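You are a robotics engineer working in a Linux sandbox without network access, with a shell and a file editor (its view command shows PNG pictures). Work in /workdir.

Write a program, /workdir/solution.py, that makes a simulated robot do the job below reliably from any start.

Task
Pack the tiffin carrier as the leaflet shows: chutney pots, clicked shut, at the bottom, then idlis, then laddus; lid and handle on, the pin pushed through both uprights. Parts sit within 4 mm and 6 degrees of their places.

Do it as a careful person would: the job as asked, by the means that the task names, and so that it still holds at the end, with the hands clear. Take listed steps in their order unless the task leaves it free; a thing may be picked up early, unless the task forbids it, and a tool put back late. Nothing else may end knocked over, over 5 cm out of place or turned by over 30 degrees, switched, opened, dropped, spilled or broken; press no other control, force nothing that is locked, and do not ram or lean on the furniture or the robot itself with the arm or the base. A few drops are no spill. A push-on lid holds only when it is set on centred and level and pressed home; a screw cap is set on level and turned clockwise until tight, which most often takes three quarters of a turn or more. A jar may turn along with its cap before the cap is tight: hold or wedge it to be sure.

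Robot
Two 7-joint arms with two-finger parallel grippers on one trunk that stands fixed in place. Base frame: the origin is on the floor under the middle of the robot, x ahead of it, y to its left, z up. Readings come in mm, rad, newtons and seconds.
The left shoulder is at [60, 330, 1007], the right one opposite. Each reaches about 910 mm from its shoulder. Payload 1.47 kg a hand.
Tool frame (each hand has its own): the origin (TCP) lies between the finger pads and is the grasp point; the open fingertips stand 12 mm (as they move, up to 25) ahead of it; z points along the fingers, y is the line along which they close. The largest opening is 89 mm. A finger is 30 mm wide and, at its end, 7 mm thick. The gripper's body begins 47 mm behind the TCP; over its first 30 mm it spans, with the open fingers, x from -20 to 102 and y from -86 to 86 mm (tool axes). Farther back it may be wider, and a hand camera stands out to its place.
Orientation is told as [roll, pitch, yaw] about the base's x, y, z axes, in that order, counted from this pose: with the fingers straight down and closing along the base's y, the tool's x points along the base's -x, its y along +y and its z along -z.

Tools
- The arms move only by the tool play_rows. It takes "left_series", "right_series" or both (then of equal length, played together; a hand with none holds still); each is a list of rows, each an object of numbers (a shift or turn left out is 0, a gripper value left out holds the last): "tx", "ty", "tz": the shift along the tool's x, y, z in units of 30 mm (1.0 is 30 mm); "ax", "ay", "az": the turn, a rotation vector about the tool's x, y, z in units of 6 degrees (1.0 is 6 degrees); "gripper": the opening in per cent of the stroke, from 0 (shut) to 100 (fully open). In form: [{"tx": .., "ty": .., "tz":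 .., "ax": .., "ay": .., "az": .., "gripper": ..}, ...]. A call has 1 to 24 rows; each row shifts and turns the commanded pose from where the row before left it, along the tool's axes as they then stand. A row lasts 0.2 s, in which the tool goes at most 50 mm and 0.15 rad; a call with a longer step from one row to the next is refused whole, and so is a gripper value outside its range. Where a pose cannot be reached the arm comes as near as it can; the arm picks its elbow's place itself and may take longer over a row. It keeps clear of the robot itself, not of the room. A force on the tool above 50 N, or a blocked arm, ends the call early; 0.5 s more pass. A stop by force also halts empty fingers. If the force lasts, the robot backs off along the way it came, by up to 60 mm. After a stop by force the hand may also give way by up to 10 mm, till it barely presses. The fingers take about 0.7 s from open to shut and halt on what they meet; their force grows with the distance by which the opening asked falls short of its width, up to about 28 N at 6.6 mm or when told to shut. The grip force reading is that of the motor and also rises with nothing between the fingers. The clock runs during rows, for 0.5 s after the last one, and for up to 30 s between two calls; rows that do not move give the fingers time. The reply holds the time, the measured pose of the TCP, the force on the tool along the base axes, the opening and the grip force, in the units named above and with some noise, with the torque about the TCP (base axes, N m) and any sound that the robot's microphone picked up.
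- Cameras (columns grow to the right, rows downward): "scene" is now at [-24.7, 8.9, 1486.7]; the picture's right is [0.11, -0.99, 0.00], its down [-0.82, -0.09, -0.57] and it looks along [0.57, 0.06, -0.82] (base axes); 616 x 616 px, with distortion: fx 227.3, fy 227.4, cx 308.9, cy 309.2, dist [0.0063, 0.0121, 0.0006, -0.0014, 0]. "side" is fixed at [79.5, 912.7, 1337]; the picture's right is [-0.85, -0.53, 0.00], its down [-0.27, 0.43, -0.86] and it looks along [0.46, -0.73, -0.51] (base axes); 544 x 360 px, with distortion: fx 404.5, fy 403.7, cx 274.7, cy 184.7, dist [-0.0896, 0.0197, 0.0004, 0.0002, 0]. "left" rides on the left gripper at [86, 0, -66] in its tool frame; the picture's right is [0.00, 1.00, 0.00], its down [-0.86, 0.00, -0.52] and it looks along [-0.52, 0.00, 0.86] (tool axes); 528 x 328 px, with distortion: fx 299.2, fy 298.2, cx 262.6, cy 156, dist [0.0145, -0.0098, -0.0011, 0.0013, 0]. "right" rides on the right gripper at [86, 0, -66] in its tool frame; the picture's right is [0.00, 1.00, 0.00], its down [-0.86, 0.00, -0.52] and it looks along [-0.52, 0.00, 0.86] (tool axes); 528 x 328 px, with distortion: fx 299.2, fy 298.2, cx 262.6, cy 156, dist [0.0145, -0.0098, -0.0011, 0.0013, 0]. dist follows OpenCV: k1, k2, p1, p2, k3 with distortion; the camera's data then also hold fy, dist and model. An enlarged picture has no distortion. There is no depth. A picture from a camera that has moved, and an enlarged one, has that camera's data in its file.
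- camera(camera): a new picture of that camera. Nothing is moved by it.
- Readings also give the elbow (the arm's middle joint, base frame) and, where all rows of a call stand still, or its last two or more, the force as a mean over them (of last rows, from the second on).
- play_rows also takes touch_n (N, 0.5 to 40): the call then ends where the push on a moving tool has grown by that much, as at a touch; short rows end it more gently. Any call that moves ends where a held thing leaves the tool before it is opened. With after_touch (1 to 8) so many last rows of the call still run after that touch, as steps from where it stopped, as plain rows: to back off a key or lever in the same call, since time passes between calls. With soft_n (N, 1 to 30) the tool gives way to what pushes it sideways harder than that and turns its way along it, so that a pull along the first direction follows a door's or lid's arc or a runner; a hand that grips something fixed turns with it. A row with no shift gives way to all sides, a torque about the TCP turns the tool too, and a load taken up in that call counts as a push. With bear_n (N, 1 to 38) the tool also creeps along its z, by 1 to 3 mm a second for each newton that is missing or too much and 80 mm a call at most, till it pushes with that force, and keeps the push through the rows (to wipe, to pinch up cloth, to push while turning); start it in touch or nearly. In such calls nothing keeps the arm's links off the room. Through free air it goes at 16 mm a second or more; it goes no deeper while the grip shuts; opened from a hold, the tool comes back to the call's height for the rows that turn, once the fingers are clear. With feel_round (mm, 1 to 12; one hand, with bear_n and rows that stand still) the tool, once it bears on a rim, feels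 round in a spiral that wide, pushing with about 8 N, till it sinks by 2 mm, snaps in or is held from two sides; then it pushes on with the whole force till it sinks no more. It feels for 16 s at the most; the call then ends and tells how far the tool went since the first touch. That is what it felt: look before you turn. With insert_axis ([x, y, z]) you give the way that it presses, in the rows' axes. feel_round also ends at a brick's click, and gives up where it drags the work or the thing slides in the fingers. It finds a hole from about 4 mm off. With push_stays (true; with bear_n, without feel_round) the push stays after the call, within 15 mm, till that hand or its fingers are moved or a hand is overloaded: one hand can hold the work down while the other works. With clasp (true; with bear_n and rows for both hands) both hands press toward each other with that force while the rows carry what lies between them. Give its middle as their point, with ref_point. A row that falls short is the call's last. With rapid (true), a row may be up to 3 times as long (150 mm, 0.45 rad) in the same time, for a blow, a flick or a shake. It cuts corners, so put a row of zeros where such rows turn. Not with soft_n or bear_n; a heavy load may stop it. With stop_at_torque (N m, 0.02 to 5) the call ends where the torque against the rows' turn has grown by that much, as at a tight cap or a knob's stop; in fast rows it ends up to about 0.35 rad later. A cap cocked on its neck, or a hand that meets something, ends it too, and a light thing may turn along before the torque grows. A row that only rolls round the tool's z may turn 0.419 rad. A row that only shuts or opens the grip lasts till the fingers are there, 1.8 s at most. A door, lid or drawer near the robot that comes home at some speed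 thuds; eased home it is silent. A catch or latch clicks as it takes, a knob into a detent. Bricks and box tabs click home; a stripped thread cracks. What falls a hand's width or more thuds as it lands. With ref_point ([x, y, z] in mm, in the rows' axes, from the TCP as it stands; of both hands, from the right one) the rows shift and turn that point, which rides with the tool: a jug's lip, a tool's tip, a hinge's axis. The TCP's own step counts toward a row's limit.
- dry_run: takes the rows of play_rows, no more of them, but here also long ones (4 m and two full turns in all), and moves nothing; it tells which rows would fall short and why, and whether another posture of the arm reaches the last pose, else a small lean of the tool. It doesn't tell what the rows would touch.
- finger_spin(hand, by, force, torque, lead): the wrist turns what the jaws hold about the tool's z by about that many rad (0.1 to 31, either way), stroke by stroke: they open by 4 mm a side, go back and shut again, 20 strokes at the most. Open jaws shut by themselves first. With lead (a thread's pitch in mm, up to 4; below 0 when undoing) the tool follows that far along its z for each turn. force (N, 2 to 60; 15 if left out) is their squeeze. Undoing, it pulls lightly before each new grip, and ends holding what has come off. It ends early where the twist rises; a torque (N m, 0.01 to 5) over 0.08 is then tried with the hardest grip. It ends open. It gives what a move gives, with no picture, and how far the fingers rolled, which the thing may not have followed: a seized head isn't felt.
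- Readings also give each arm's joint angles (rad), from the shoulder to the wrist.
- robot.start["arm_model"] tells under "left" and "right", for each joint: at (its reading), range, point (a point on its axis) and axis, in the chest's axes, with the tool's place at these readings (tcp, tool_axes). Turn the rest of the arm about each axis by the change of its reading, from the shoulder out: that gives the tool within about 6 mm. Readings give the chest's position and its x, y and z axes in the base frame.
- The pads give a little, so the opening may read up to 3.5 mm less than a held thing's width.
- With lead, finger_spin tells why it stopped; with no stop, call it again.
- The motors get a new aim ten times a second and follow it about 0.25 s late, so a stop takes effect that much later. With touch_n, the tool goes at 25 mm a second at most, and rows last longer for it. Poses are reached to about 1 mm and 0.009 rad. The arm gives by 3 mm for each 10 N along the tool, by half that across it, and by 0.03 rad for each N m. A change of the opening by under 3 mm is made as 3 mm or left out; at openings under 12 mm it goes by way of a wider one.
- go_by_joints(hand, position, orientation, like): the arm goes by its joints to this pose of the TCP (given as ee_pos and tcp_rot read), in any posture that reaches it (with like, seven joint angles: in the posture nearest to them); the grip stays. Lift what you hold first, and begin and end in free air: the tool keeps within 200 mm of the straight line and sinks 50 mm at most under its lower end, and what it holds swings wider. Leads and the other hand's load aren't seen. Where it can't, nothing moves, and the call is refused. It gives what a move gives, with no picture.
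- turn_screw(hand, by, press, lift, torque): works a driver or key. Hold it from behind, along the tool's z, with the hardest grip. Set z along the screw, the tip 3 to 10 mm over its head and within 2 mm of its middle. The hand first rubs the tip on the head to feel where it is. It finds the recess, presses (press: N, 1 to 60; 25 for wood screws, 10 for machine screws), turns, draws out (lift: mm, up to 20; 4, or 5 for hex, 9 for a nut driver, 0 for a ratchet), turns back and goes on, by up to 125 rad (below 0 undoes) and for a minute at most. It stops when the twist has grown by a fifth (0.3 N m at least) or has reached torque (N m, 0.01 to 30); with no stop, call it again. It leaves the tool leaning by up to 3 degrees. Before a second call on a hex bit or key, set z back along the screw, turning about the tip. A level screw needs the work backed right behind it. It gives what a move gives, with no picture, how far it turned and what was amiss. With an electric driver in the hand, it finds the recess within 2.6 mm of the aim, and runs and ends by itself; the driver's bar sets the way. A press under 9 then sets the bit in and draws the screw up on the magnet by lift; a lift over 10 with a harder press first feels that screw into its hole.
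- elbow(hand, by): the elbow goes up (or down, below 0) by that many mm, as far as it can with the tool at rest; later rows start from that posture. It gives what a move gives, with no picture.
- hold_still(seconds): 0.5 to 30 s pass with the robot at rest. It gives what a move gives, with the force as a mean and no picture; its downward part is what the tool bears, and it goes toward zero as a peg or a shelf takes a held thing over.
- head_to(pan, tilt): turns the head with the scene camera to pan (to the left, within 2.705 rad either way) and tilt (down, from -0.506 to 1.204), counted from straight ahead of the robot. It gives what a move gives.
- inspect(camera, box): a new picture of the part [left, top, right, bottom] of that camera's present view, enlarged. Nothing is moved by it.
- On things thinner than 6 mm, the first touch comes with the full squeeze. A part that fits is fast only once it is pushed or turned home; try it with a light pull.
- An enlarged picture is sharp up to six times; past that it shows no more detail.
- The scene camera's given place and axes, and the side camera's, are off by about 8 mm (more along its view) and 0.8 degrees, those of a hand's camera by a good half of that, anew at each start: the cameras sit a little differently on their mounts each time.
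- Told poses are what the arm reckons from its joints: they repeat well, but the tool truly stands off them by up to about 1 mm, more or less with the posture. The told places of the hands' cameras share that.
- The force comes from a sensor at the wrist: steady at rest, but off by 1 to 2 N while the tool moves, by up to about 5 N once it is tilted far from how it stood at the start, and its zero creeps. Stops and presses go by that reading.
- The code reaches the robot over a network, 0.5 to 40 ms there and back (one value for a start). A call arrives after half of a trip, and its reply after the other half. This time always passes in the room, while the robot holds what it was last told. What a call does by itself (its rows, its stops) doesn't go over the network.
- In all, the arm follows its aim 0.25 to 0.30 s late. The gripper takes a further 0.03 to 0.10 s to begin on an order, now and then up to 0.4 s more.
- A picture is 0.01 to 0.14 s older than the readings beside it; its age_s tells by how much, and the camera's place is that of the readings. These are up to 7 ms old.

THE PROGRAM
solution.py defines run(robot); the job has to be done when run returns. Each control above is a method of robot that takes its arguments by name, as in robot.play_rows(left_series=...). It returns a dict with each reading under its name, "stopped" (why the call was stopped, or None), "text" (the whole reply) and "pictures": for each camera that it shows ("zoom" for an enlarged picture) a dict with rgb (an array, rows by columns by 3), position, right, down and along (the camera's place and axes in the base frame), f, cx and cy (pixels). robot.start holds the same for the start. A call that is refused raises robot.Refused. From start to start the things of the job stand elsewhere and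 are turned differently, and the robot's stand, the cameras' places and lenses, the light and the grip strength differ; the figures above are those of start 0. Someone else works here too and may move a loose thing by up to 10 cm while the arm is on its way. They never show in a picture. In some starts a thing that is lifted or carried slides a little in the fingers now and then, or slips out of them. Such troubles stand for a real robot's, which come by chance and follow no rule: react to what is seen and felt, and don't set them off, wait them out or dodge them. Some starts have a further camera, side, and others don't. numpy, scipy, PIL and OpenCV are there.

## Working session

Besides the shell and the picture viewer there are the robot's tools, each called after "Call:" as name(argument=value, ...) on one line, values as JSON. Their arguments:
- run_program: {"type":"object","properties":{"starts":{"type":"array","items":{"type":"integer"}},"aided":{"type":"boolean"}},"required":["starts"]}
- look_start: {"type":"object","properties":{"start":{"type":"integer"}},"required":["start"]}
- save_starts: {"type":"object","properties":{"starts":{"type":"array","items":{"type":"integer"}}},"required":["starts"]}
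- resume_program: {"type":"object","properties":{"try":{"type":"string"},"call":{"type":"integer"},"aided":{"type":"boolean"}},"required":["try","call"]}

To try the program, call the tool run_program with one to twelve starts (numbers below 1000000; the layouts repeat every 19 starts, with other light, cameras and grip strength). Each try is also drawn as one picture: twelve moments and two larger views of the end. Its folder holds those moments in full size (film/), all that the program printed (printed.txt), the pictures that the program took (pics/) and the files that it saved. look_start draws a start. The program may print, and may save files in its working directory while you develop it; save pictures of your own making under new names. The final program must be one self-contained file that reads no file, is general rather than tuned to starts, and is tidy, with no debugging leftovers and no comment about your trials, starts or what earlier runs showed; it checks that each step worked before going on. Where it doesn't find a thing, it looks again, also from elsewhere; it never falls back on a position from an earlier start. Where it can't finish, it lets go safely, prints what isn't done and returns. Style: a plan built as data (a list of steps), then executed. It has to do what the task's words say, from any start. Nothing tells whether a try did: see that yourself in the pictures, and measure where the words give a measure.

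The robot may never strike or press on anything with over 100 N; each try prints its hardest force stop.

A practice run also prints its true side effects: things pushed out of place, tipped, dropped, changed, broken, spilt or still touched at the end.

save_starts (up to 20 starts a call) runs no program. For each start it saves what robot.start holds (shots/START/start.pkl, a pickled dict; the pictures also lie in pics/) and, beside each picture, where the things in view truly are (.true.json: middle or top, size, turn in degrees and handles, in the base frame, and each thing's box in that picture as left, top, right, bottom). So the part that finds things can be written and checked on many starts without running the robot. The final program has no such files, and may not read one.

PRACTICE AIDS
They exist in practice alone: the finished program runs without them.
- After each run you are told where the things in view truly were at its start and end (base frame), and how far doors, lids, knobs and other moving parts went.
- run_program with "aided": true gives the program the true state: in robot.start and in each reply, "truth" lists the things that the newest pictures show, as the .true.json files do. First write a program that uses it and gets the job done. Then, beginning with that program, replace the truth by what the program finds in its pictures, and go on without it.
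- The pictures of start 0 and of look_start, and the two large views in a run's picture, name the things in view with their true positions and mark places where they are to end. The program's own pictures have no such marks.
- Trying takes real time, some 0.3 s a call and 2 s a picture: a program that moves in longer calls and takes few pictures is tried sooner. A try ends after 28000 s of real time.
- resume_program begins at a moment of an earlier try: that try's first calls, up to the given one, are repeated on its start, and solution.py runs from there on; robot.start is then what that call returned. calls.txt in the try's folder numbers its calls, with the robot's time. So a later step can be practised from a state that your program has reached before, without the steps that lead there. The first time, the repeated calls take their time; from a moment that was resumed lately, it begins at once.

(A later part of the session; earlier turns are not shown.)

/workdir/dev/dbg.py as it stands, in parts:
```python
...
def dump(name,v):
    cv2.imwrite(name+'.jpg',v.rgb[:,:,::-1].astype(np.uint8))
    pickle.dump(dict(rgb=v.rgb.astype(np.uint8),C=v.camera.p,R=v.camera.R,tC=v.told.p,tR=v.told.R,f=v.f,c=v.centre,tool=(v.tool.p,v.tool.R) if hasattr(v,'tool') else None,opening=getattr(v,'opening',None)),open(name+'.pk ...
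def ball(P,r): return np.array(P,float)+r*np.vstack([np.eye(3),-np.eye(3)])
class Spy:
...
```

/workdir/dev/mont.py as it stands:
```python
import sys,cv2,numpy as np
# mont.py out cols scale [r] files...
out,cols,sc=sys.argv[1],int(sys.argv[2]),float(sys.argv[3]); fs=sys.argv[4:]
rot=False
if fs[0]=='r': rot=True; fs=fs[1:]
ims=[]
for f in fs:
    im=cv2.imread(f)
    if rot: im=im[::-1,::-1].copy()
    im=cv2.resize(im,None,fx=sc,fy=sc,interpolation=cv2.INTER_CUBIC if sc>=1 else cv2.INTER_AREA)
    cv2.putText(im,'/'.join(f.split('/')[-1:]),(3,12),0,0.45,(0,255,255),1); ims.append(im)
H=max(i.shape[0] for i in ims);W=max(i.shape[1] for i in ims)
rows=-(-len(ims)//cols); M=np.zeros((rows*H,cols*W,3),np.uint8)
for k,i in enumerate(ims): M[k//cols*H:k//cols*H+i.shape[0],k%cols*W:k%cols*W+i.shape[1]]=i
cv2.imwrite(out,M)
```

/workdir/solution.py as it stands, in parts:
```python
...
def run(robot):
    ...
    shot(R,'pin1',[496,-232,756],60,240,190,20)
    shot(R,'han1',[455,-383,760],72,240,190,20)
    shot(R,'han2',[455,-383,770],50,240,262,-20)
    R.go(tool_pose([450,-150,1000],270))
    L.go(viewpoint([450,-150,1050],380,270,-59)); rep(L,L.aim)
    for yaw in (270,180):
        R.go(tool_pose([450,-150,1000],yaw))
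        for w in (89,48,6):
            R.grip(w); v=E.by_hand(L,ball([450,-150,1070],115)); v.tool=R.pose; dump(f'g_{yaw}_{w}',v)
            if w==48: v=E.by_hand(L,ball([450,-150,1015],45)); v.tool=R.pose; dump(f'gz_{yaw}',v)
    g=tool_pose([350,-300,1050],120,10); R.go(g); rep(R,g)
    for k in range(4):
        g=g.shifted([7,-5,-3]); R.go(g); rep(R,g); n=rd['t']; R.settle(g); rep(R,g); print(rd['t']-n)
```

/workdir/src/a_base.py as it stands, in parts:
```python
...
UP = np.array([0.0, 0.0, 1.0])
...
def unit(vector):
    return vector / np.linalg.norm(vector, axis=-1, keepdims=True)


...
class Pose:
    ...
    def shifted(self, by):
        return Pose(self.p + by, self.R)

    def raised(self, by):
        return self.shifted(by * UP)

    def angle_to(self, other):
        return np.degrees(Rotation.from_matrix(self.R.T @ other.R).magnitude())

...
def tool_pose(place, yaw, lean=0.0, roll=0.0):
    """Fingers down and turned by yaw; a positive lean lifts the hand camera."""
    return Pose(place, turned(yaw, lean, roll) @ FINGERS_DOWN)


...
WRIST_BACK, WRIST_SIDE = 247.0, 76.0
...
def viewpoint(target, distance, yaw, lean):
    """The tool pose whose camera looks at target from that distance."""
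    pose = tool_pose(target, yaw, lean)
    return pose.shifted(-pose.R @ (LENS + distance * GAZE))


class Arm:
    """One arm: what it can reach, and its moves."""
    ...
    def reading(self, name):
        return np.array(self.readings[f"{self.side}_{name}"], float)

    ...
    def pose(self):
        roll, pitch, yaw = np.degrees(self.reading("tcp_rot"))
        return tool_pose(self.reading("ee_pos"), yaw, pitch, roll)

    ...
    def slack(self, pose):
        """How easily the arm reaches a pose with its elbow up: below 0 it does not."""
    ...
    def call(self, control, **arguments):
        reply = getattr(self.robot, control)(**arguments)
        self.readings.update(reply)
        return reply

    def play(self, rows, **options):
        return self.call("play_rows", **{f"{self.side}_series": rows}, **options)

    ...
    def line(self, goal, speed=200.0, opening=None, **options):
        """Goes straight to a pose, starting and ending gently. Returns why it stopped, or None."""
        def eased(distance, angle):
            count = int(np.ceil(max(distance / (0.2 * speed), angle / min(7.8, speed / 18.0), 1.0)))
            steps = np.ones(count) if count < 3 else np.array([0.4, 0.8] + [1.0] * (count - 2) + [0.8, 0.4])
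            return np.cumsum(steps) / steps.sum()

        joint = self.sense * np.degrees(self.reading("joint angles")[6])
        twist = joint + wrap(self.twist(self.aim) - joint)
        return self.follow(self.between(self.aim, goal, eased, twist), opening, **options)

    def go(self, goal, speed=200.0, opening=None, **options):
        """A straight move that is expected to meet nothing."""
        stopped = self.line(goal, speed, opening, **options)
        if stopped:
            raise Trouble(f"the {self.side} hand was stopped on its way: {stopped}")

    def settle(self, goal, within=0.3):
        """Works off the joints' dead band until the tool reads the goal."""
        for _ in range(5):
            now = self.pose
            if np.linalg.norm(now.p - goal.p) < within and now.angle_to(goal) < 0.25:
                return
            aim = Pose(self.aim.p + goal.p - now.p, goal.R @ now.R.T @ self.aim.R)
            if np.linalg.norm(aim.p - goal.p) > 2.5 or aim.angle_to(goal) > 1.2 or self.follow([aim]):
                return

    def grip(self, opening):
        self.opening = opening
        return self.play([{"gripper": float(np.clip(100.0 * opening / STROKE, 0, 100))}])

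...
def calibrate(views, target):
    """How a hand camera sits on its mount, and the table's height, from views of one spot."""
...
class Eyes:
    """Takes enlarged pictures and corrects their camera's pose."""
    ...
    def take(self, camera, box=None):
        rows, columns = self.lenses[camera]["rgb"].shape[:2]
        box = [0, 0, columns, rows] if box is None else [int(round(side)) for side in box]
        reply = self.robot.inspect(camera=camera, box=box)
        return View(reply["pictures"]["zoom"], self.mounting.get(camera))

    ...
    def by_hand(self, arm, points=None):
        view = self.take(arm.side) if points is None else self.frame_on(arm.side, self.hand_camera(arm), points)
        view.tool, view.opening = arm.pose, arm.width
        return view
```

View /tmp/a.png

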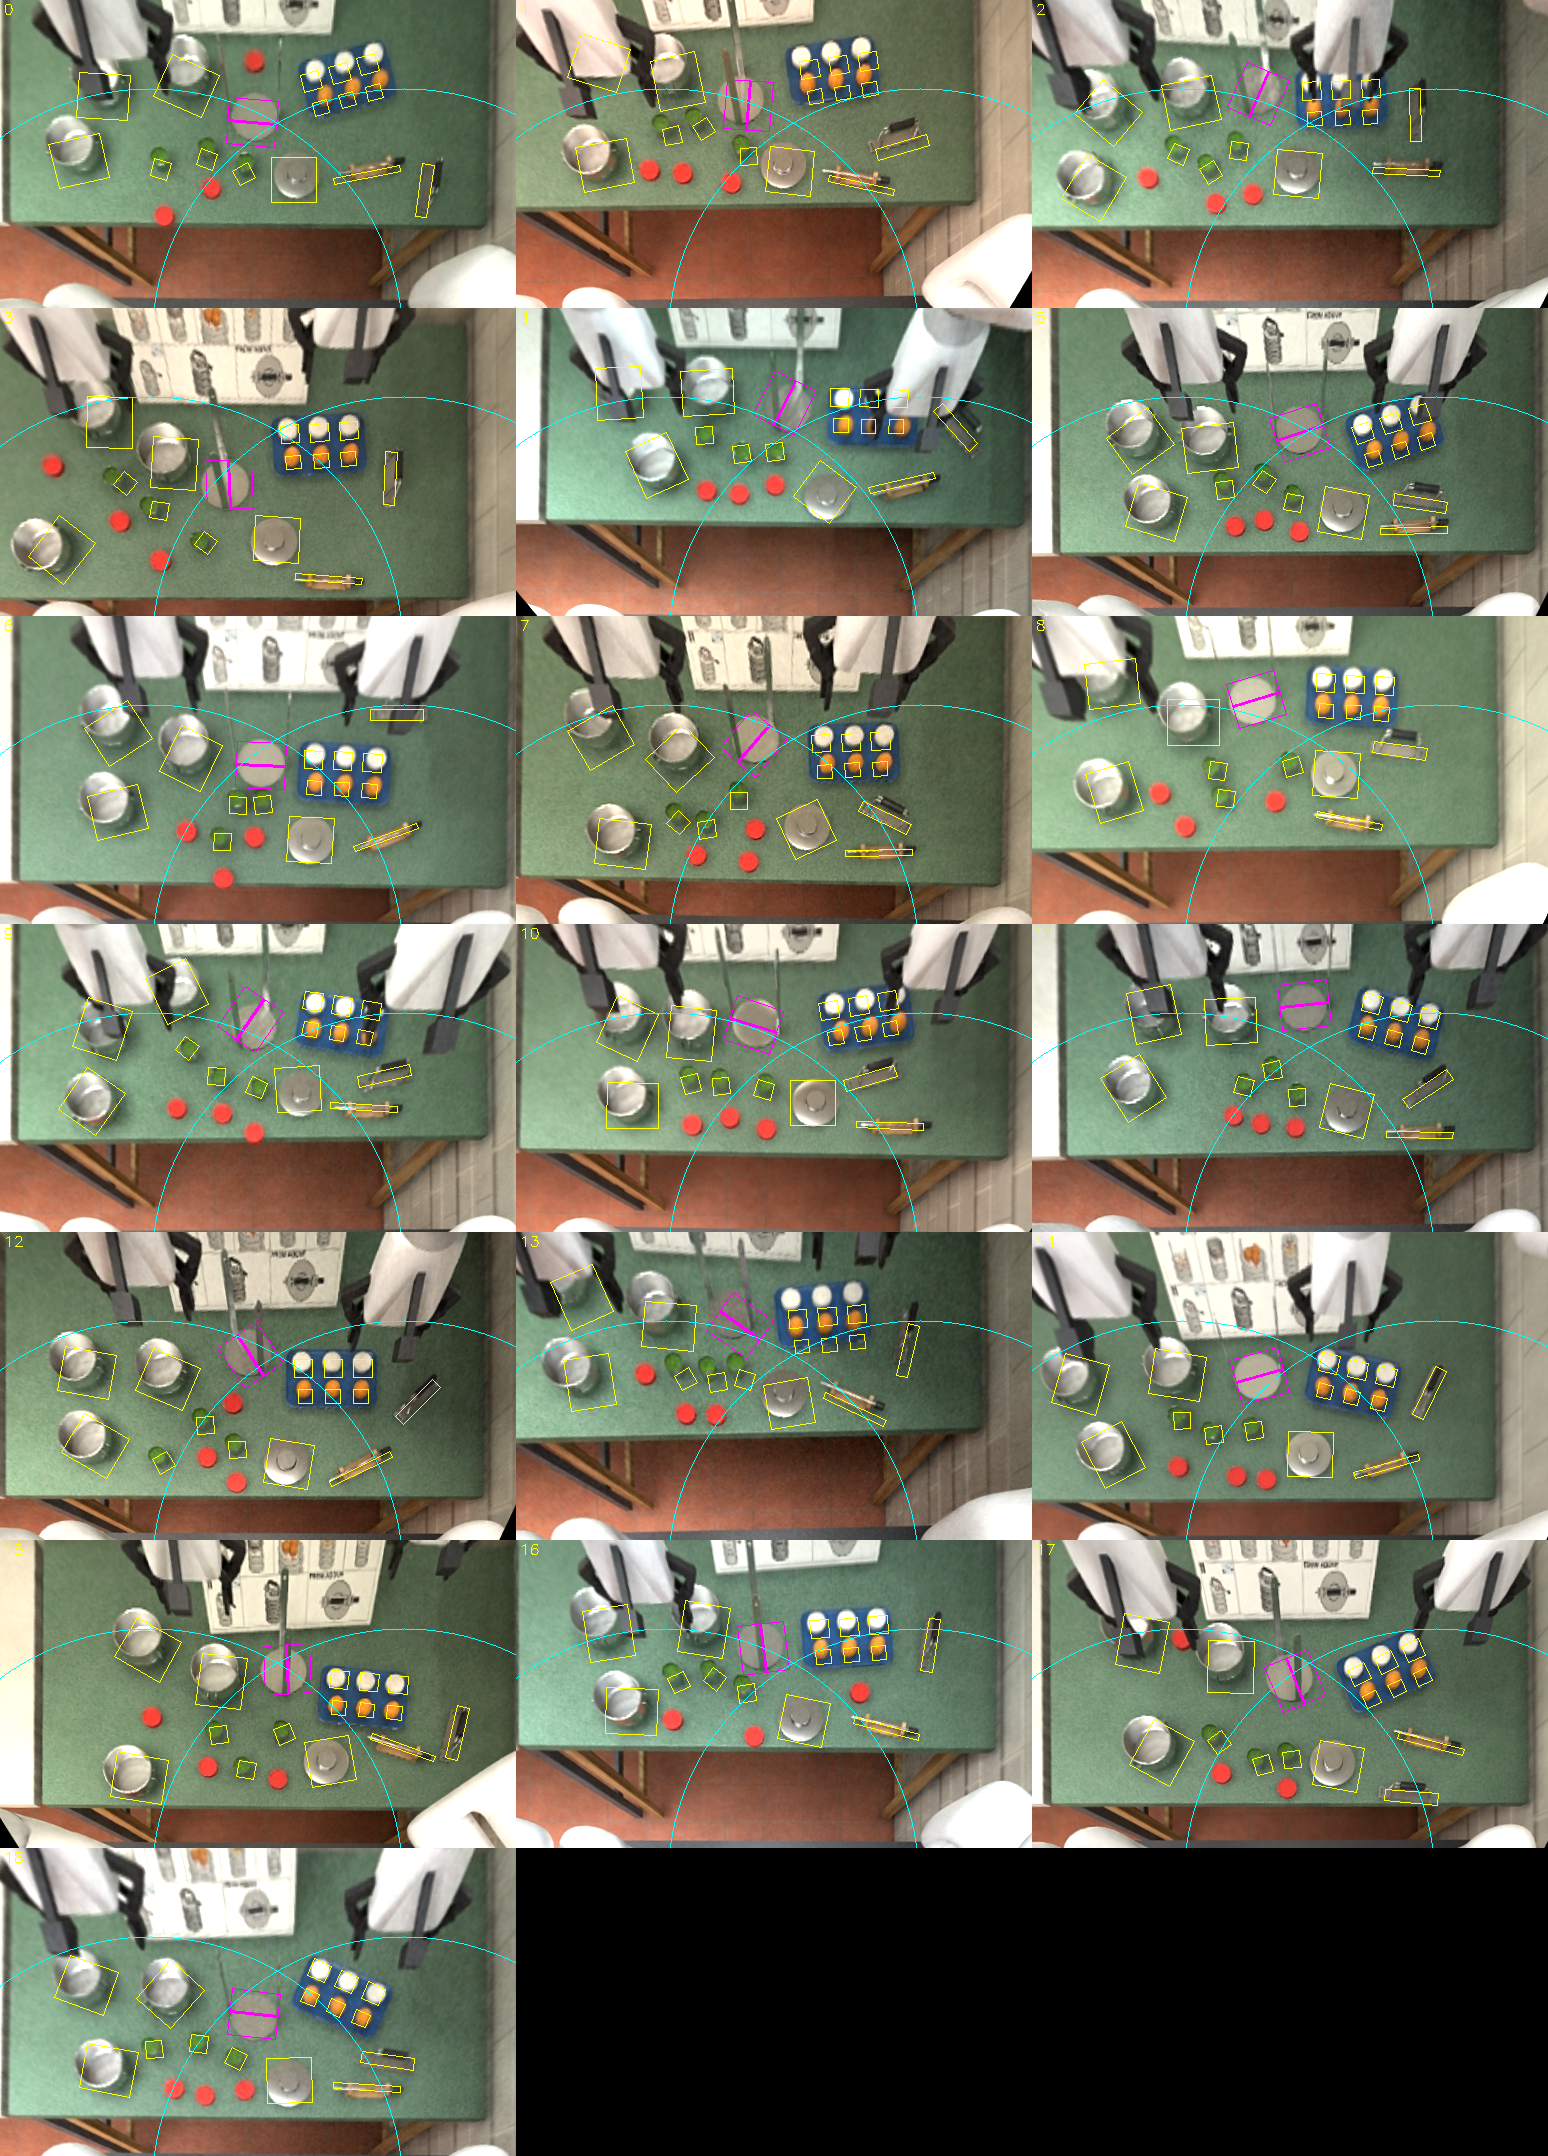

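View /tmp/b.png

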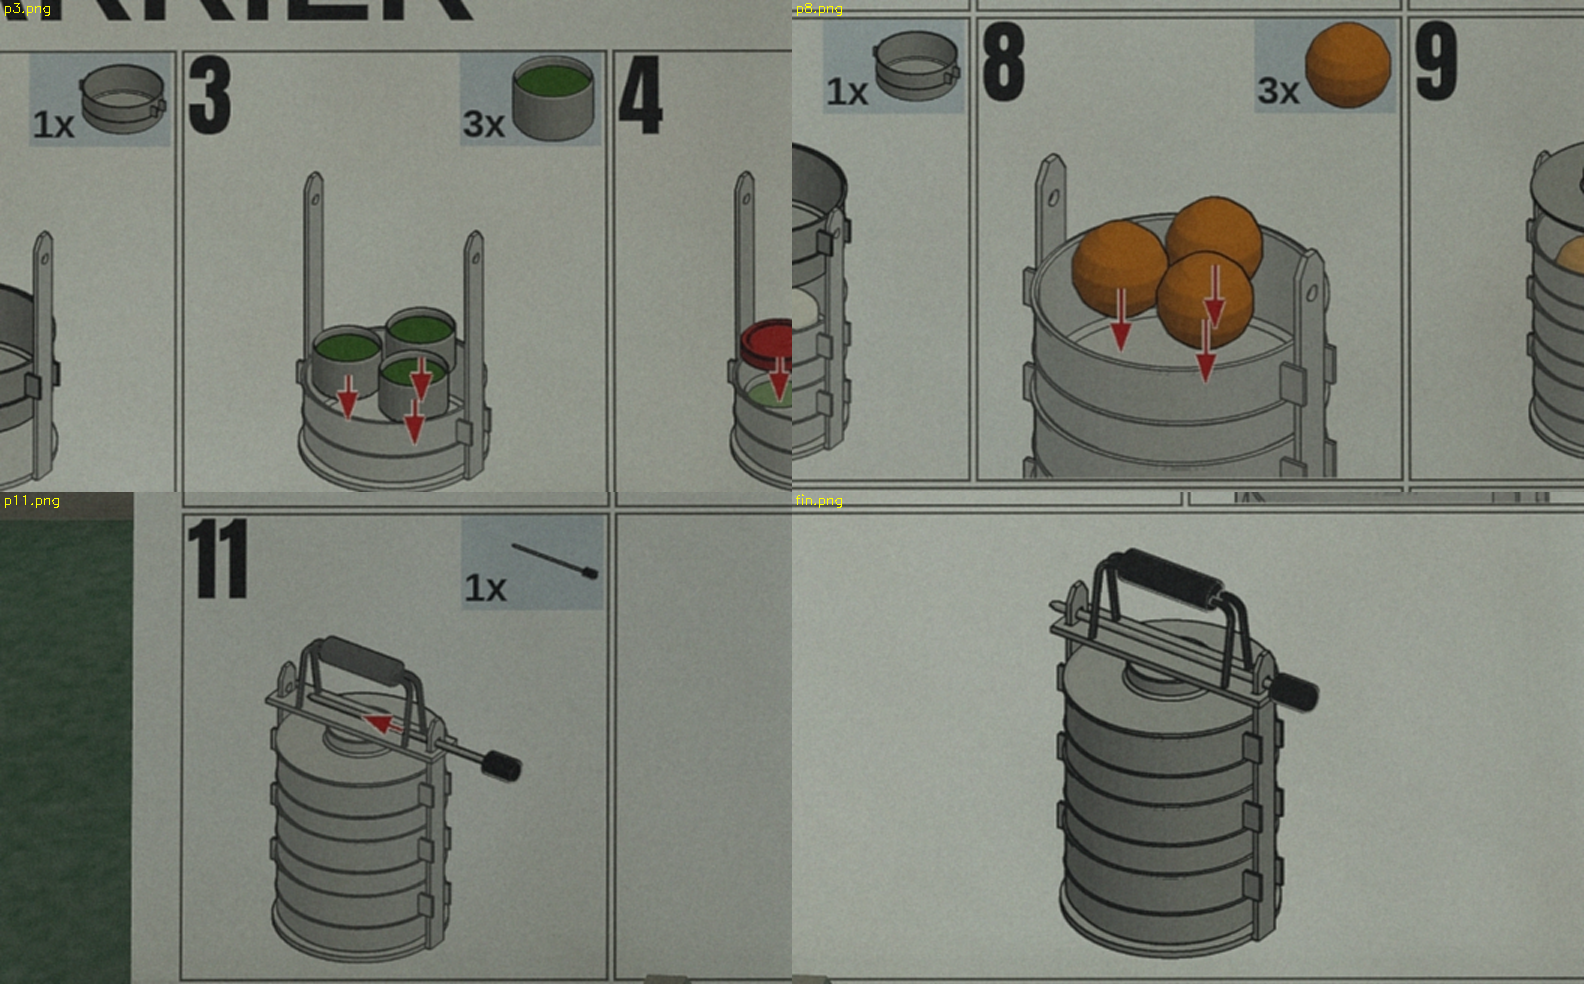

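```bash
cd /workdir; grep play_rows runs/008_start0/log.txt | awk '{print}' | sed -e 's/play_rows//' -e 's/{}//' | cut -c1-190 | tail -48
```

```text
14  l 5  t 23.5 [463.5, 425.4, 998.7] [-59.99  -0.29  -0.23] F [0.3, -0.1, 0.1] w 88.8 0.1 q [ 16 -13 -27 124  -6  68 112] 
16  l 18  t 28.8 [329.8, 462.0, 1079.8] [-180.02   -0.06    0.23] F [0.3, 0.2, -0.1] w 88.8 0.1 q [ 31 -47 -36 128 -25  94   3] 
17  r 18  t 33.0 [464.6, -296.4, 998.6] [60.22  0.11  0.11] F [-0.1, -0.1, 0.1] w 88.8 0.0 q [-13 -14  17 125   4  68 121] 
19  r 5  t 34.6 [512.8, -211.6, 1011.1] [60.1  20.    0.11] F [-0.4, -0.2, 0.1] w 88.8 0.0 q [ -4  12  28  95 -17  91 147] 
21  r 18  t 38.8 [533.0, -200.1, 1010.8] [-179.79   19.82    0.17] F [0.0, 0.0, 0.1] w 88.8 0.0 q [ -1 -11  18 127  -3  44  19] 
23  r 6  t 40.5 [675.4, -199.5, 1019.9] [-179.79   -4.93    0.11] F [-0.5, -0.2, 0.1] w 88.8 0.0 q [ 4 42 15 49 -9 95 16] 
25  r 18  t 44.7 [513.0, -188.6, 1010.7] [-59.7   20.11   0.  ] F [-0.2, -0.2, 0.3] w 88.8 0.0 q [ -18    5   28  105   17   78 -115] 
27  r 5  t 46.3 [463.6, -104.4, 999.1] [-59.76  -0.11  -0.11] F [0.1, -0.1, -0.1] w 88.8 0.0 q [ -8  -3  37 114   2  68 -92] 
29  r 18  t 51.6 [329.1, -280.8, 1079.7] [-179.91   -0.17   -0.11] F [0.2, -0.2, -0.1] w 88.8 0.1 q [-33 -47  27 132  19  92 -13] 
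30  l 1  t 52.3 [329.9, 462.0, 1079.7] [-179.91   -0.17    0.23] F [-0.1, 0.3, 0.0] w 88.8 0.1 q [ 31 -47 -36 128 -25  94   3] 
31  l 8  t 54.5 [507.3, 511.8, 964.9] [-169.94   24.81    0.17] F [-0.3, -0.4, 0.0] w 88.8 0.1 q [ 44 -27 -65 137 -34  34  11] 
32  l 2  t 55.4 [507.5, 512.0, 916.7] [-169.94   24.92    0.17] F [-0.3, 0.3, 0.2] w 88.8 0.0 q [ 50 -21 -75 141 -33  24  10] 
34  l 2  t 56.5 [507.3, 512.4, 965.2] [-169.88   24.98    0.17] F [-0.4, 0.3, -0.2] w 88.8 0.1 q [ 44 -27 -65 137 -34  34  11] 
35  l 16  t 60.3 [547.6, 424.4, 965.3] [100.1  -24.98   0.11] F [-0.1, 0.7, -0.5] w 88.8 0.1 q [ 113  -28 -101  107  -50   84  -53] 
36  l 5  t 61.9 [547.7, 424.0, 879.6] [100.21 -24.98   0.11] F [-0.3, 0.1, 0.4] w 88.8 0.1 q [ 118  -35 -109  113  -58   78  -46] 
38  l 5  t 63.4 [547.7, 423.9, 964.7] [100.21 -24.92   0.  ] F [0.1, 0.1, -0.5] w 88.8 0.1 q [ 113  -28 -101  107  -50   84  -53] 
39  l 24  t 68.8 [479.5, 508.2, 965.1] [-85.6  -21.49  -0.11] F [0.1, -0.2, 0.2] w 88.8 0.1 q [  98   -8 -127  112   14   73   60] 
40  l 10  t 71.3 [451.9, 541.2, 965.0] [-16.9  -20.11  -0.11] F [-0.2, 0.0, -0.2] w 88.8 0.0 q [  94   19 -133  134   39   54  103] 
41  l 2  t 72.4 [451.5, 540.3, 888.2] [-17.02 -20.11  -0.23] F [0.3, 0.6, -0.2] w 88.8 0.0 q [  91    9 -124  140   39   38  100] 
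43  l 2  t 73.3 [451.8, 540.8, 965.2] [-17.02 -20.11   0.11] F [-0.3, 0.2, 0.0] w 88.8 0.0 q [  93   20 -131  134   40   54  102] 
44  l 22  t 78.3 [523.0, 306.9, 964.8] [-169.71    9.91    0.06] F [-0.3, 0.2, -0.1] w 88.8 0.0 q [ 124   14 -123  128   13   51    4] 
45  l 2  t 79.2 [523.2, 306.2, 904.1] [-170.23    9.8     0.11] F [-0.3, 0.2, -0.3] w 88.8 0.0 q [ 118    6 -115  134    6   39    9] 
47  l 2  t 80.2 [522.8, 306.6, 964.4] [-170.11   10.08    0.11] F [-0.4, 0.3, -0.3] w 88.8 0.1 q [ 124   14 -123  128   13   50    3] 
48  l 15  t 83.8 [526.8, 212.5, 964.7] [ 99.98 -24.87   0.11] F [-0.2, 0.4, -0.1] w 88.8 0.1 q [ 150  -25 -116  100  -39   90  -36] 
49  l 5  t 85.3 [525.8, 212.0, 870.0] [100.1  -24.87   0.23] F [-0.4, 0.3, 0.0] w 88.8 0.1 q [ 153  -33 -120  107  -46   81  -29] 
51  l 5  t 86.9 [525.9, 212.6, 965.3] [100.1  -24.81   0.11] F [-0.1, 0.3, -0.2] w 88.8 0.0 q [ 151  -24 -116  100  -39   90  -37] 
52  l 14  t 90.4 [614.5, 67.4, 1032.1] [175.9   25.04  -0.11] F [-0.1, 0.1, 0.0] w 88.8 0.1 q [ 157  -17 -122  101  -34   51   44] 
53  l 1  t 91.1 [614.5, 67.6, 1032.0] [175.9   25.04  -0.11] F [-0.1, 0.2, -0.2] w 88.8 0.3 q [ 157  -17 -122  101  -34   51   44] 
55  l 2  t 92.3 [660.3, 64.6, 1031.1] [175.9   11.86   0.17] F [-0.2, 0.1, -0.2] w 88.8 0.0 q [ 172  -37 -127   71  -36   76   38] 
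57  l 1  t 93.0 [660.0, 64.8, 1030.7] [175.9   11.97   0.17] F [-0.1, 0.1, 0.0] w 88.8 0.0 q [ 172  -37 -127   71  -36   76   38] 
58  l 14  t 96.4 [636.9, 135.0, 1020.4] [-93.91  -0.29  -0.17] F [0.0, -0.7, -0.4] w 88.8 0.0 q [ 165  -38 -125   69  -30   87  120] 
59  l 1  t 97.1 [636.5, 135.6, 1020.4] [-94.02  -0.23  -0.17] F [0.0, 0.0, 0.1] w 88.8 0.0 q [ 164  -38 -125   69  -30   87  120] 
61  l 1  t 97.9 [636.5, 135.6, 1020.3] [-94.02  -0.23  -0.17] F [0.0, 0.0, -0.2] w 88.8 0.0 q [ 164  -38 -125   69  -30   87  120] 
62  l 8  t 100.2 [604.6, 235.6, 992.5] [-73.91 -35.18   0.  ] F [0.3, 0.3, 0.0] w 88.8 0.0 q [ 110  -27 -102  111    8   50  105] 
63  l 1  t 100.9 [604.8, 235.5, 992.5] [-74.03 -35.18   0.  ] F [0.1, -0.1, 0.3] w 88.8 0.1 q [ 110  -27 -102  111    8   50  105] 
65  l 5  t 102.5 [595.6, 267.8, 954.0] [-73.91 -15.18   0.  ] F [0.1, -0.1, 0.2] w 88.8 0.1 q [ 123  -22 -115  109   -7   56  115] 
67  l 8  t 104.7 [449.3, 399.7, 1050.6] [-89.9   -0.29   0.  ] F [0.1, -0.3, 0.0] w 88.8 0.0 q [ 109   28 -131  119   21   81   61] 
68  r 1  t 105.4 [329.3, -280.6, 1079.7] [-179.79   -0.17   -0.11] F [0.2, -0.3, 0.3] w 88.8 0.1 q [-33 -47  27 131  19  92 -13] 
69  r 13  t 108.8 [497.3, -136.0, 963.9] [100.04 -24.92   0.34] F [0.2, -0.3, 0.3] w 88.8 0.1 q [-64   4  79 120  25  60  82] 
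70  r 5  t 110.3 [497.0, -136.2, 859.6] [100.1  -24.81   0.34] F [0.3, -0.4, 0.2] w 88.8 0.0 q [-47  21  64 128  10  41  88] 
72  r 5  t 111.9 [496.9, -136.2, 964.3] [100.1  -24.69   0.17] F [0.0, 0.1, 0.0] w 88.8 0.0 q [-66   3  80 120  25  60  82] 
73  r 15  t 115.5 [481.3, -44.4, 964.4] [-169.71   15.01    0.4 ] F [0.3, 0.1, 0.3] w 88.8 0.1 q [-56  13  96 122 -27  49  45] 
74  r 2  t 116.5 [481.0, -44.7, 893.7] [-169.82   14.61    0.11] F [-0.2, -0.1, 0.5] w 88.8 0.0 q [-35  16  73 127 -35  40  51] 
76  r 2  t 117.5 [481.7, -43.8, 964.3] [-169.71   14.9    -0.11] F [0.1, -0.1, 0.2] w 88.8 0.1 q [-57  11  96 122 -24  48  43] 
77  r 7  t 119.4 [483.1, -234.5, 964.1] [-169.71   20.      0.  ] F [0.2, 0.1, -0.4] w 88.8 0.0 q [-100   41  120  140  -51   52   40] 
78  r 2  t 120.4 [483.5, -235.0, 900.2] [-169.82   19.71    0.23] F [0.1, -0.3, 0.1] w 88.8 0.1 q [-96  35 109 145 -57  41  44] 
80  r 2  t 121.3 [483.1, -234.6, 964.5] [-169.82   19.88    0.  ] F [0.3, -0.2, 0.4] w 88.8 0.0 q [-100   41  120  140  -52   53   40] 
81  r 6  t 122.3 [482.2, -238.5, 965.6] [-168.79   19.88    0.92] F [0.4, -0.2, 0.3] w 88.8 0.1 q [-100   42  120  140  -52   53   39] ['the right forearm leant on something, up to 48 N', 'h
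```

```bash
cd /workdir; grep CAL runs/008_start0/printed.txt
python3 - <<'E'
s=open('/workdir/src/a_base.py').read()
s=s.replace('''    def settle(self, goal, within=0.3):''','''    def tuck(self):
        """Brings the elbow back up where it has swung out."""
        for _ in range(3):
            across = np.cross(UP, unit((self.pose([0, 0, -WRIST_BACK]) - self.shoulder) * [1, 1, 0]))
            if abs(across @ (self.reading("elbow") - self.shoulder)) < 70.0:
                return
            self.call("elbow", hand=self.side, by=100.0)
            self.aim = self.pose

    def settle(self, goal, within=0.3):''')
open('/workdir/src/a_base.py','w').write(s)
E
cat > dev/x6.py <<'E'
def run(robot):
    np.set_printoptions(precision=2,suppress=True,linewidth=150)
    robot=Spy(robot); rd=dict(robot.start); L=Arm(robot,rd,'left'); R=Arm(robot,rd,'right'); E=Eyes(robot)
    R.go(R.aim.raised(70)); R.go(tool_pose([400,-300,1240],60)); R.tuck(); R.go(tool_pose([420,-300,1050],180)); R.tuck()
    def rep(a,g): print(a.side[0],g.p,'err',a.pose.p-g.p,round(a.pose.angle_to(g),2),'slack',round(a.slack(g)),np.degrees(a.reading('joint angles')).round())
    for a,T in ((L,[520,330,740]),(R,[520,-200,740])):
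        vs=[]
        for yaw,lean,d in [(60,0,380),(60,20,370),(180,20,370),(180,-5,420),(300,20,370),(300,0,380)]:
            g=viewpoint(T,d,yaw,lean); a.go(g); a.tuck(); vs.append(E.take(a.side,[44,0,484,273]))
        t=time.time(); m,z=calibrate(vs,T); E.mounting[a.side]=m; print('CAL',m.p,Rotation.from_matrix(m.R).as_rotvec(degrees=True),z,time.time()-t)
        a.go(tool_pose([450,T[1]*1.2,1050],270)); a.tuck()
    def shot(a,name,T,r,d,yaw,lean):
        g=viewpoint(T,d,yaw,lean)
        a.go(g); a.tuck(); rep(a,g); dump(name,E.by_hand(a,ball(T,r)))
    shot(R,'han1',[455,-383,760],72,300,262,20)
    shot(R,'han2',[455,-383,770],50,260,262,-20)
    shot(R,'han3',[455,-383,760],72,300,172,5)
    R.go(tool_pose([450,-150,1000],270)); R.tuck()
    L.go(viewpoint([450,-150,1050],380,270,-59)); L.tuck(); rep(L,L.aim)
    for yaw in (270,180):
        R.go(tool_pose([450,-150,1000],yaw))
        for w in (89,48,6):
            R.grip(w); v=E.by_hand(L,ball([450,-150,1070],115)); v.tool=R.pose; dump(f'g_{yaw}_{w}',v)
            if w==48: v=E.by_hand(L,ball([450,-150,1015],45)); v.tool=R.pose; dump(f'gz_{yaw}',v)
    g=tool_pose([450,-300,1050],120,10); R.go(g); rep(R,g)
    for k in range(4):
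        g=g.shifted([7,-5,-3]); R.go(g); rep(R,g); n=rd['t']; R.settle(g); rep(R,g); print(rd['t']-n)
E
cat src/a_base.py dev/dbg.py dev/x6.py > solution.py
```

```text
CAL [ 3.77 -5.56  2.27] [ 0.12  0.13 -0.02] 740.3779412013386 1.1289398670196533
CAL [-0.12 -1.67 -5.09] [-0.2  -0.06 -0.48] 738.5596149731823 1.1181211471557617
```

Call:
run_program(starts=[0])

```text
start 0: the program ran to its end; ended at 91 s after 77 calls; force stops 0; side effects: none; picture: runs/009_start0/film.png
truly, at the start (base frame, mm): tiffin carrier frame middle [632.0, 66.0, 830.0], turned -94.0 degrees; tiffin tin middle [727.0, 236.0, 764.0], turned -114.0 degrees; tiffin tin middle [700.0, 453.0, 764.0], turned -94.0 degrees; tiffin tin middle [532.0, 516.0, 764.0], turned 103.0 degrees; green chutney pot middle [510.0, 304.0, 755.0], turned 73.0 degrees; small idli middle [739.0, -88.0, 755.0], turned -74.0 degrees; boondi laddu middle [670.0, -113.0, 761.0], turned -74.0 degrees; green chutney pot middle [536.0, 184.0, 755.0], turned 71.0 degrees; small idli middle [760.0, -162.0, 755.0], turned -74.0 degrees; boondi laddu middle [690.0, -182.0, 761.0], turned -74.0 degrees; green chutney pot middle [498.0, 87.0, 755.0], turned -150.0 degrees; small idli middle [782.0, -236.0, 755.0], turned -74.0 degrees; boondi laddu middle [710.0, -251.0, 761.0], turned -74.0 degrees; tiffin lid middle [482.0, -44.0, 749.0], turned 0.0 degrees; tiffin handle middle [455.0, -383.0, 769.0], turned -8.0 degrees; tiffin locking pin middle [496.0, -232.0, 756.0], turned -169.0 degrees
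truly, at the end (base frame, mm): tiffin carrier frame middle [632.0, 66.0, 830.0], turned -94.0 degrees; tiffin tin middle [727.0, 236.0, 764.0], turned -114.0 degrees; tiffin tin middle [700.0, 453.0, 764.0], turned -94.0 degrees; tiffin tin middle [532.0, 516.0, 764.0], turned 103.0 degrees; green chutney pot middle [510.0, 304.0, 755.0], turned 73.0 degrees; small idli middle [739.0, -88.0, 755.0], turned -74.0 degrees; boondi laddu middle [670.0, -113.0, 761.0], turned -74.0 degrees; green chutney pot middle [536.0, 184.0, 755.0], turned 71.0 degrees; small idli middle [760.0, -162.0, 755.0], turned -74.0 degrees; boondi laddu middle [690.0, -182.0, 761.0], turned -74.0 degrees; green chutney pot middle [498.0, 87.0, 755.0], turned -150.0 degrees; small idli middle [782.0, -236.0, 755.0], turned -74.0 degrees; boondi laddu middle [710.0, -251.0, 761.0], turned -74.0 degrees; tiffin lid middle [482.0, -44.0, 749.0], turned 0.0 degrees; tiffin handle middle [455.0, -383.0, 769.0], turned -8.0 degrees; tiffin locking pin middle [496.0, -232.0, 756.0], turned -169.0 degrees
CAL [ 5.21 -5.29  2.65] [ 0.19 -0.08  0.46] 739.9505539963449 1.202944040298462
CAL [-0.2  -0.7  -0.68] [-0.13 -0.05 -0.4 ] 739.6169354152648 0.7649581432342529
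r [ 454.95 -383.32  962.93] err [-0.75 -0.48 -0.63] 0.4 slack 73 [ -25.  -11.    7.  130.   23.   66. -111.]
r [ 468.78 -284.92  900.56] err [-0.88 -0.58 -1.06] 0.16 slack 69 [-17.  -1.  33. 129. -21.  61. -55.]
r [ 506.7  -390.27  956.1 ] err [-1.2  -0.53 -0.7 ] 0.25 slack 90 [-34.  -7.  26. 127.   4.  54.  -3.]
l [ 450.    129.14 1088.86] err [-0.1   0.36  1.14] 0.27 slack 51 [ 35. -18. -30. 130.  54.  70.  74.]
r [ 450. -300. 1050.] err [-0.9 -1.2  0.4] 0.27 slack 86 [-37. -27.  38. 125.   8.  72.  56.]
r [ 457. -305. 1047.] err [-0.8 -0.3  0.2] 0.38 slack 86 [-38. -26.  39. 124.   7.  71.  56.]
r [ 457. -305. 1047.] err [ 0.1 -0.1 -0.1] 0.24 slack 86 [-38. -25.  39. 124.   8.  71.  56.]
3.0
r [ 464. -310. 1044.] err [-0.4  0.3 -0.1] 0.24 slack 86 [-39. -24.  39. 124.   7.  70.  56.]
r [ 464. -310. 1044.] err [-0.1  0.2 -0.2] 0.48 slack 86 [-38. -25.  39. 124.   7.  70.  56.]
3.8000000000000114
r [ 471. -315. 1041.] err [-0.5  0.3  0. ] 0.38 slack 85 [-39. -22.  39. 123.   6.  69.  57.]
r [ 471. -315. 1041.] err [ 0.7 -0.5 -0.3] 0.47 slack 85 [-39. -22.  39. 123.   6.  69.  57.]
3.8000000000000114
r [ 478. -320. 1038.] err [-0.4 -0.2  0.7] 0.31 slack 85 [-40. -21.  40. 122.   5.  69.  57.]
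r [ 478. -320. 1038.] err [-0.2  0.3 -1.1] 0.54 slack 85 [-39. -21.  39. 123.   5.  68.  57.]
3.700000000000003
```

```bash
cd /workdir; python3 dev/mont.py /tmp/b.png 3 1 runs/009_start0/{g_270_89,g_270_48,g_270_6,g_180_89,g_180_48,g_180_6,gz_270,gz_180,han1,han2,han3}.jpg; grep -c elbow runs/009_start0/log.txt; tail -22 runs/009_start0/log.txt | cut -c1-170
```

```text
0
56 play_rows r 1 {} t 75.6 [457.5, -305.1, 1046.9] [120.09   9.68   0.11] F [-0.1, -0.1, 0.1] w 7.2 0.1 q [-38 -25  39 124   8  71  56] 
57 play_rows r 1 {} t 76.4 [457.4, -304.9, 1047.1] [120.09  10.43  -0.23] F [0.0, -0.3, 0.1] w 7.2 0.0 q [-38 -26  39 125   8  71  56] 
58 play_rows r 1 {} t 77.1 [456.2, -305.3, 1047.1] [119.58   9.74   0.  ] F [0.1, -0.2, 0.1] w 7.2 0.0 q [-38 -26  39 124   8  71  57] 
59 play_rows r 1 {} t 77.9 [457.1, -305.1, 1046.9] [120.09   9.8    0.11] F [0.1, -0.3, 0.2] w 7.2 0.0 q [-38 -25  39 124   8  71  56] 
60 play_rows r 1 {} t 78.6 [463.6, -309.7, 1043.9] [120.09   9.8    0.11] F [-0.1, 0.0, 0.5] w 7.2 0.2 q [-39 -24  39 124   7  70  56] 
61 play_rows r 1 {} t 79.4 [463.8, -311.2, 1043.7] [120.21  10.2    0.29] F [0.1, -0.2, 0.2] w 7.2 0.0 q [-39 -24  39 124   6  70  56] 
62 play_rows r 1 {} t 80.1 [463.8, -310.1, 1044.9] [119.98   9.97  -0.4 ] F [0.2, -0.2, 0.3] w 7.2 0.0 q [-38 -24  39 124   7  70  56] 
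63 play_rows r 1 {} t 80.9 [463.8, -309.6, 1043.7] [119.69  10.2    0.29] F [0.1, -0.1, 0.1] w 7.2 0.0 q [-39 -24  39 124   6  70  57] 
64 play_rows r 1 {} t 81.6 [464.2, -309.8, 1043.6] [120.09   9.68   0.06] F [-0.1, -0.3, 0.2] w 7.2 0.1 q [-39 -24  39 124   7  70  56] 
65 play_rows r 1 {} t 82.4 [463.9, -309.8, 1043.8] [120.09  10.43  -0.17] F [0.3, 0.0, 0.3] w 7.2 0.1 q [-38 -25  39 124   7  70  56] 
66 play_rows r 1 {} t 83.1 [470.5, -314.7, 1041.0] [120.21  10.2    0.29] F [0.2, 0.1, 0.3] w 7.2 0.1 q [-39 -22  39 123   6  69  57] 
67 play_rows r 1 {} t 83.9 [470.4, -315.9, 1040.8] [120.09   9.68   0.11] F [0.2, -0.4, -0.1] w 7.2 0.1 q [-39 -22  39 123   6  69  56] 
68 play_rows r 1 {} t 84.6 [471.3, -314.5, 1041.0] [120.09   9.91  -0.4 ] F [0.1, -0.2, 0.1] w 7.2 0.1 q [-39 -23  39 123   6  69  56] 
69 play_rows r 1 {} t 85.4 [471.6, -315.7, 1041.8] [119.69  10.2    0.29] F [0.1, -0.1, 0.1] w 7.2 0.1 q [-39 -22  40 123   5  69  57] 
70 play_rows r 1 {} t 86.1 [470.1, -314.4, 1040.7] [120.21  10.43  -0.17] F [0.2, 0.1, 0.3] w 7.2 0.0 q [-39 -23  39 124   6  69  57] 
71 play_rows r 1 {} t 86.9 [471.7, -315.5, 1040.7] [119.69   9.68   0.11] F [0.3, -0.2, 0.2] w 7.2 0.2 q [-39 -22  39 123   6  69  57] 
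72 play_rows r 1 {} t 87.6 [477.6, -320.2, 1038.7] [120.21  10.2    0.17] F [0.5, -0.2, 0.4] w 7.2 0.0 q [-40 -21  40 122   5  69  57] 
73 play_rows r 1 {} t 88.3 [477.5, -320.4, 1037.2] [120.21   9.68   0.06] F [0.0, -0.1, 0.3] w 7.2 0.1 q [-40 -21  39 123   5  69  57] 
74 play_rows r 1 {} t 89.1 [478.5, -319.3, 1038.2] [119.58  10.37  -0.17] F [-0.1, -0.1, 0.1] w 7.2 0.1 q [-40 -21  40 123   5  68  58] 
75 play_rows r 1 {} t 89.8 [477.4, -320.5, 1038.2] [120.21   9.68   0.11] F [0.3, 0.0, 0.3] w 7.2 0.0 q [-40 -21  39 122   5  69  57] 
76 play_rows r 1 {} t 90.6 [478.2, -320.5, 1038.2] [120.21  10.2    0.23] F [-0.1, 0.2, 0.5] w 7.2 0.0 q [-40 -21  40 122   5  69  57] 
77 play_rows r 1 {} t 91.3 [477.8, -319.7, 1036.9] [119.58   9.91  -0.4 ] F [0.1, -0.2, 0.3] w 7.2 0.0 q [-39 -21  39 123   5  68  57] 
```

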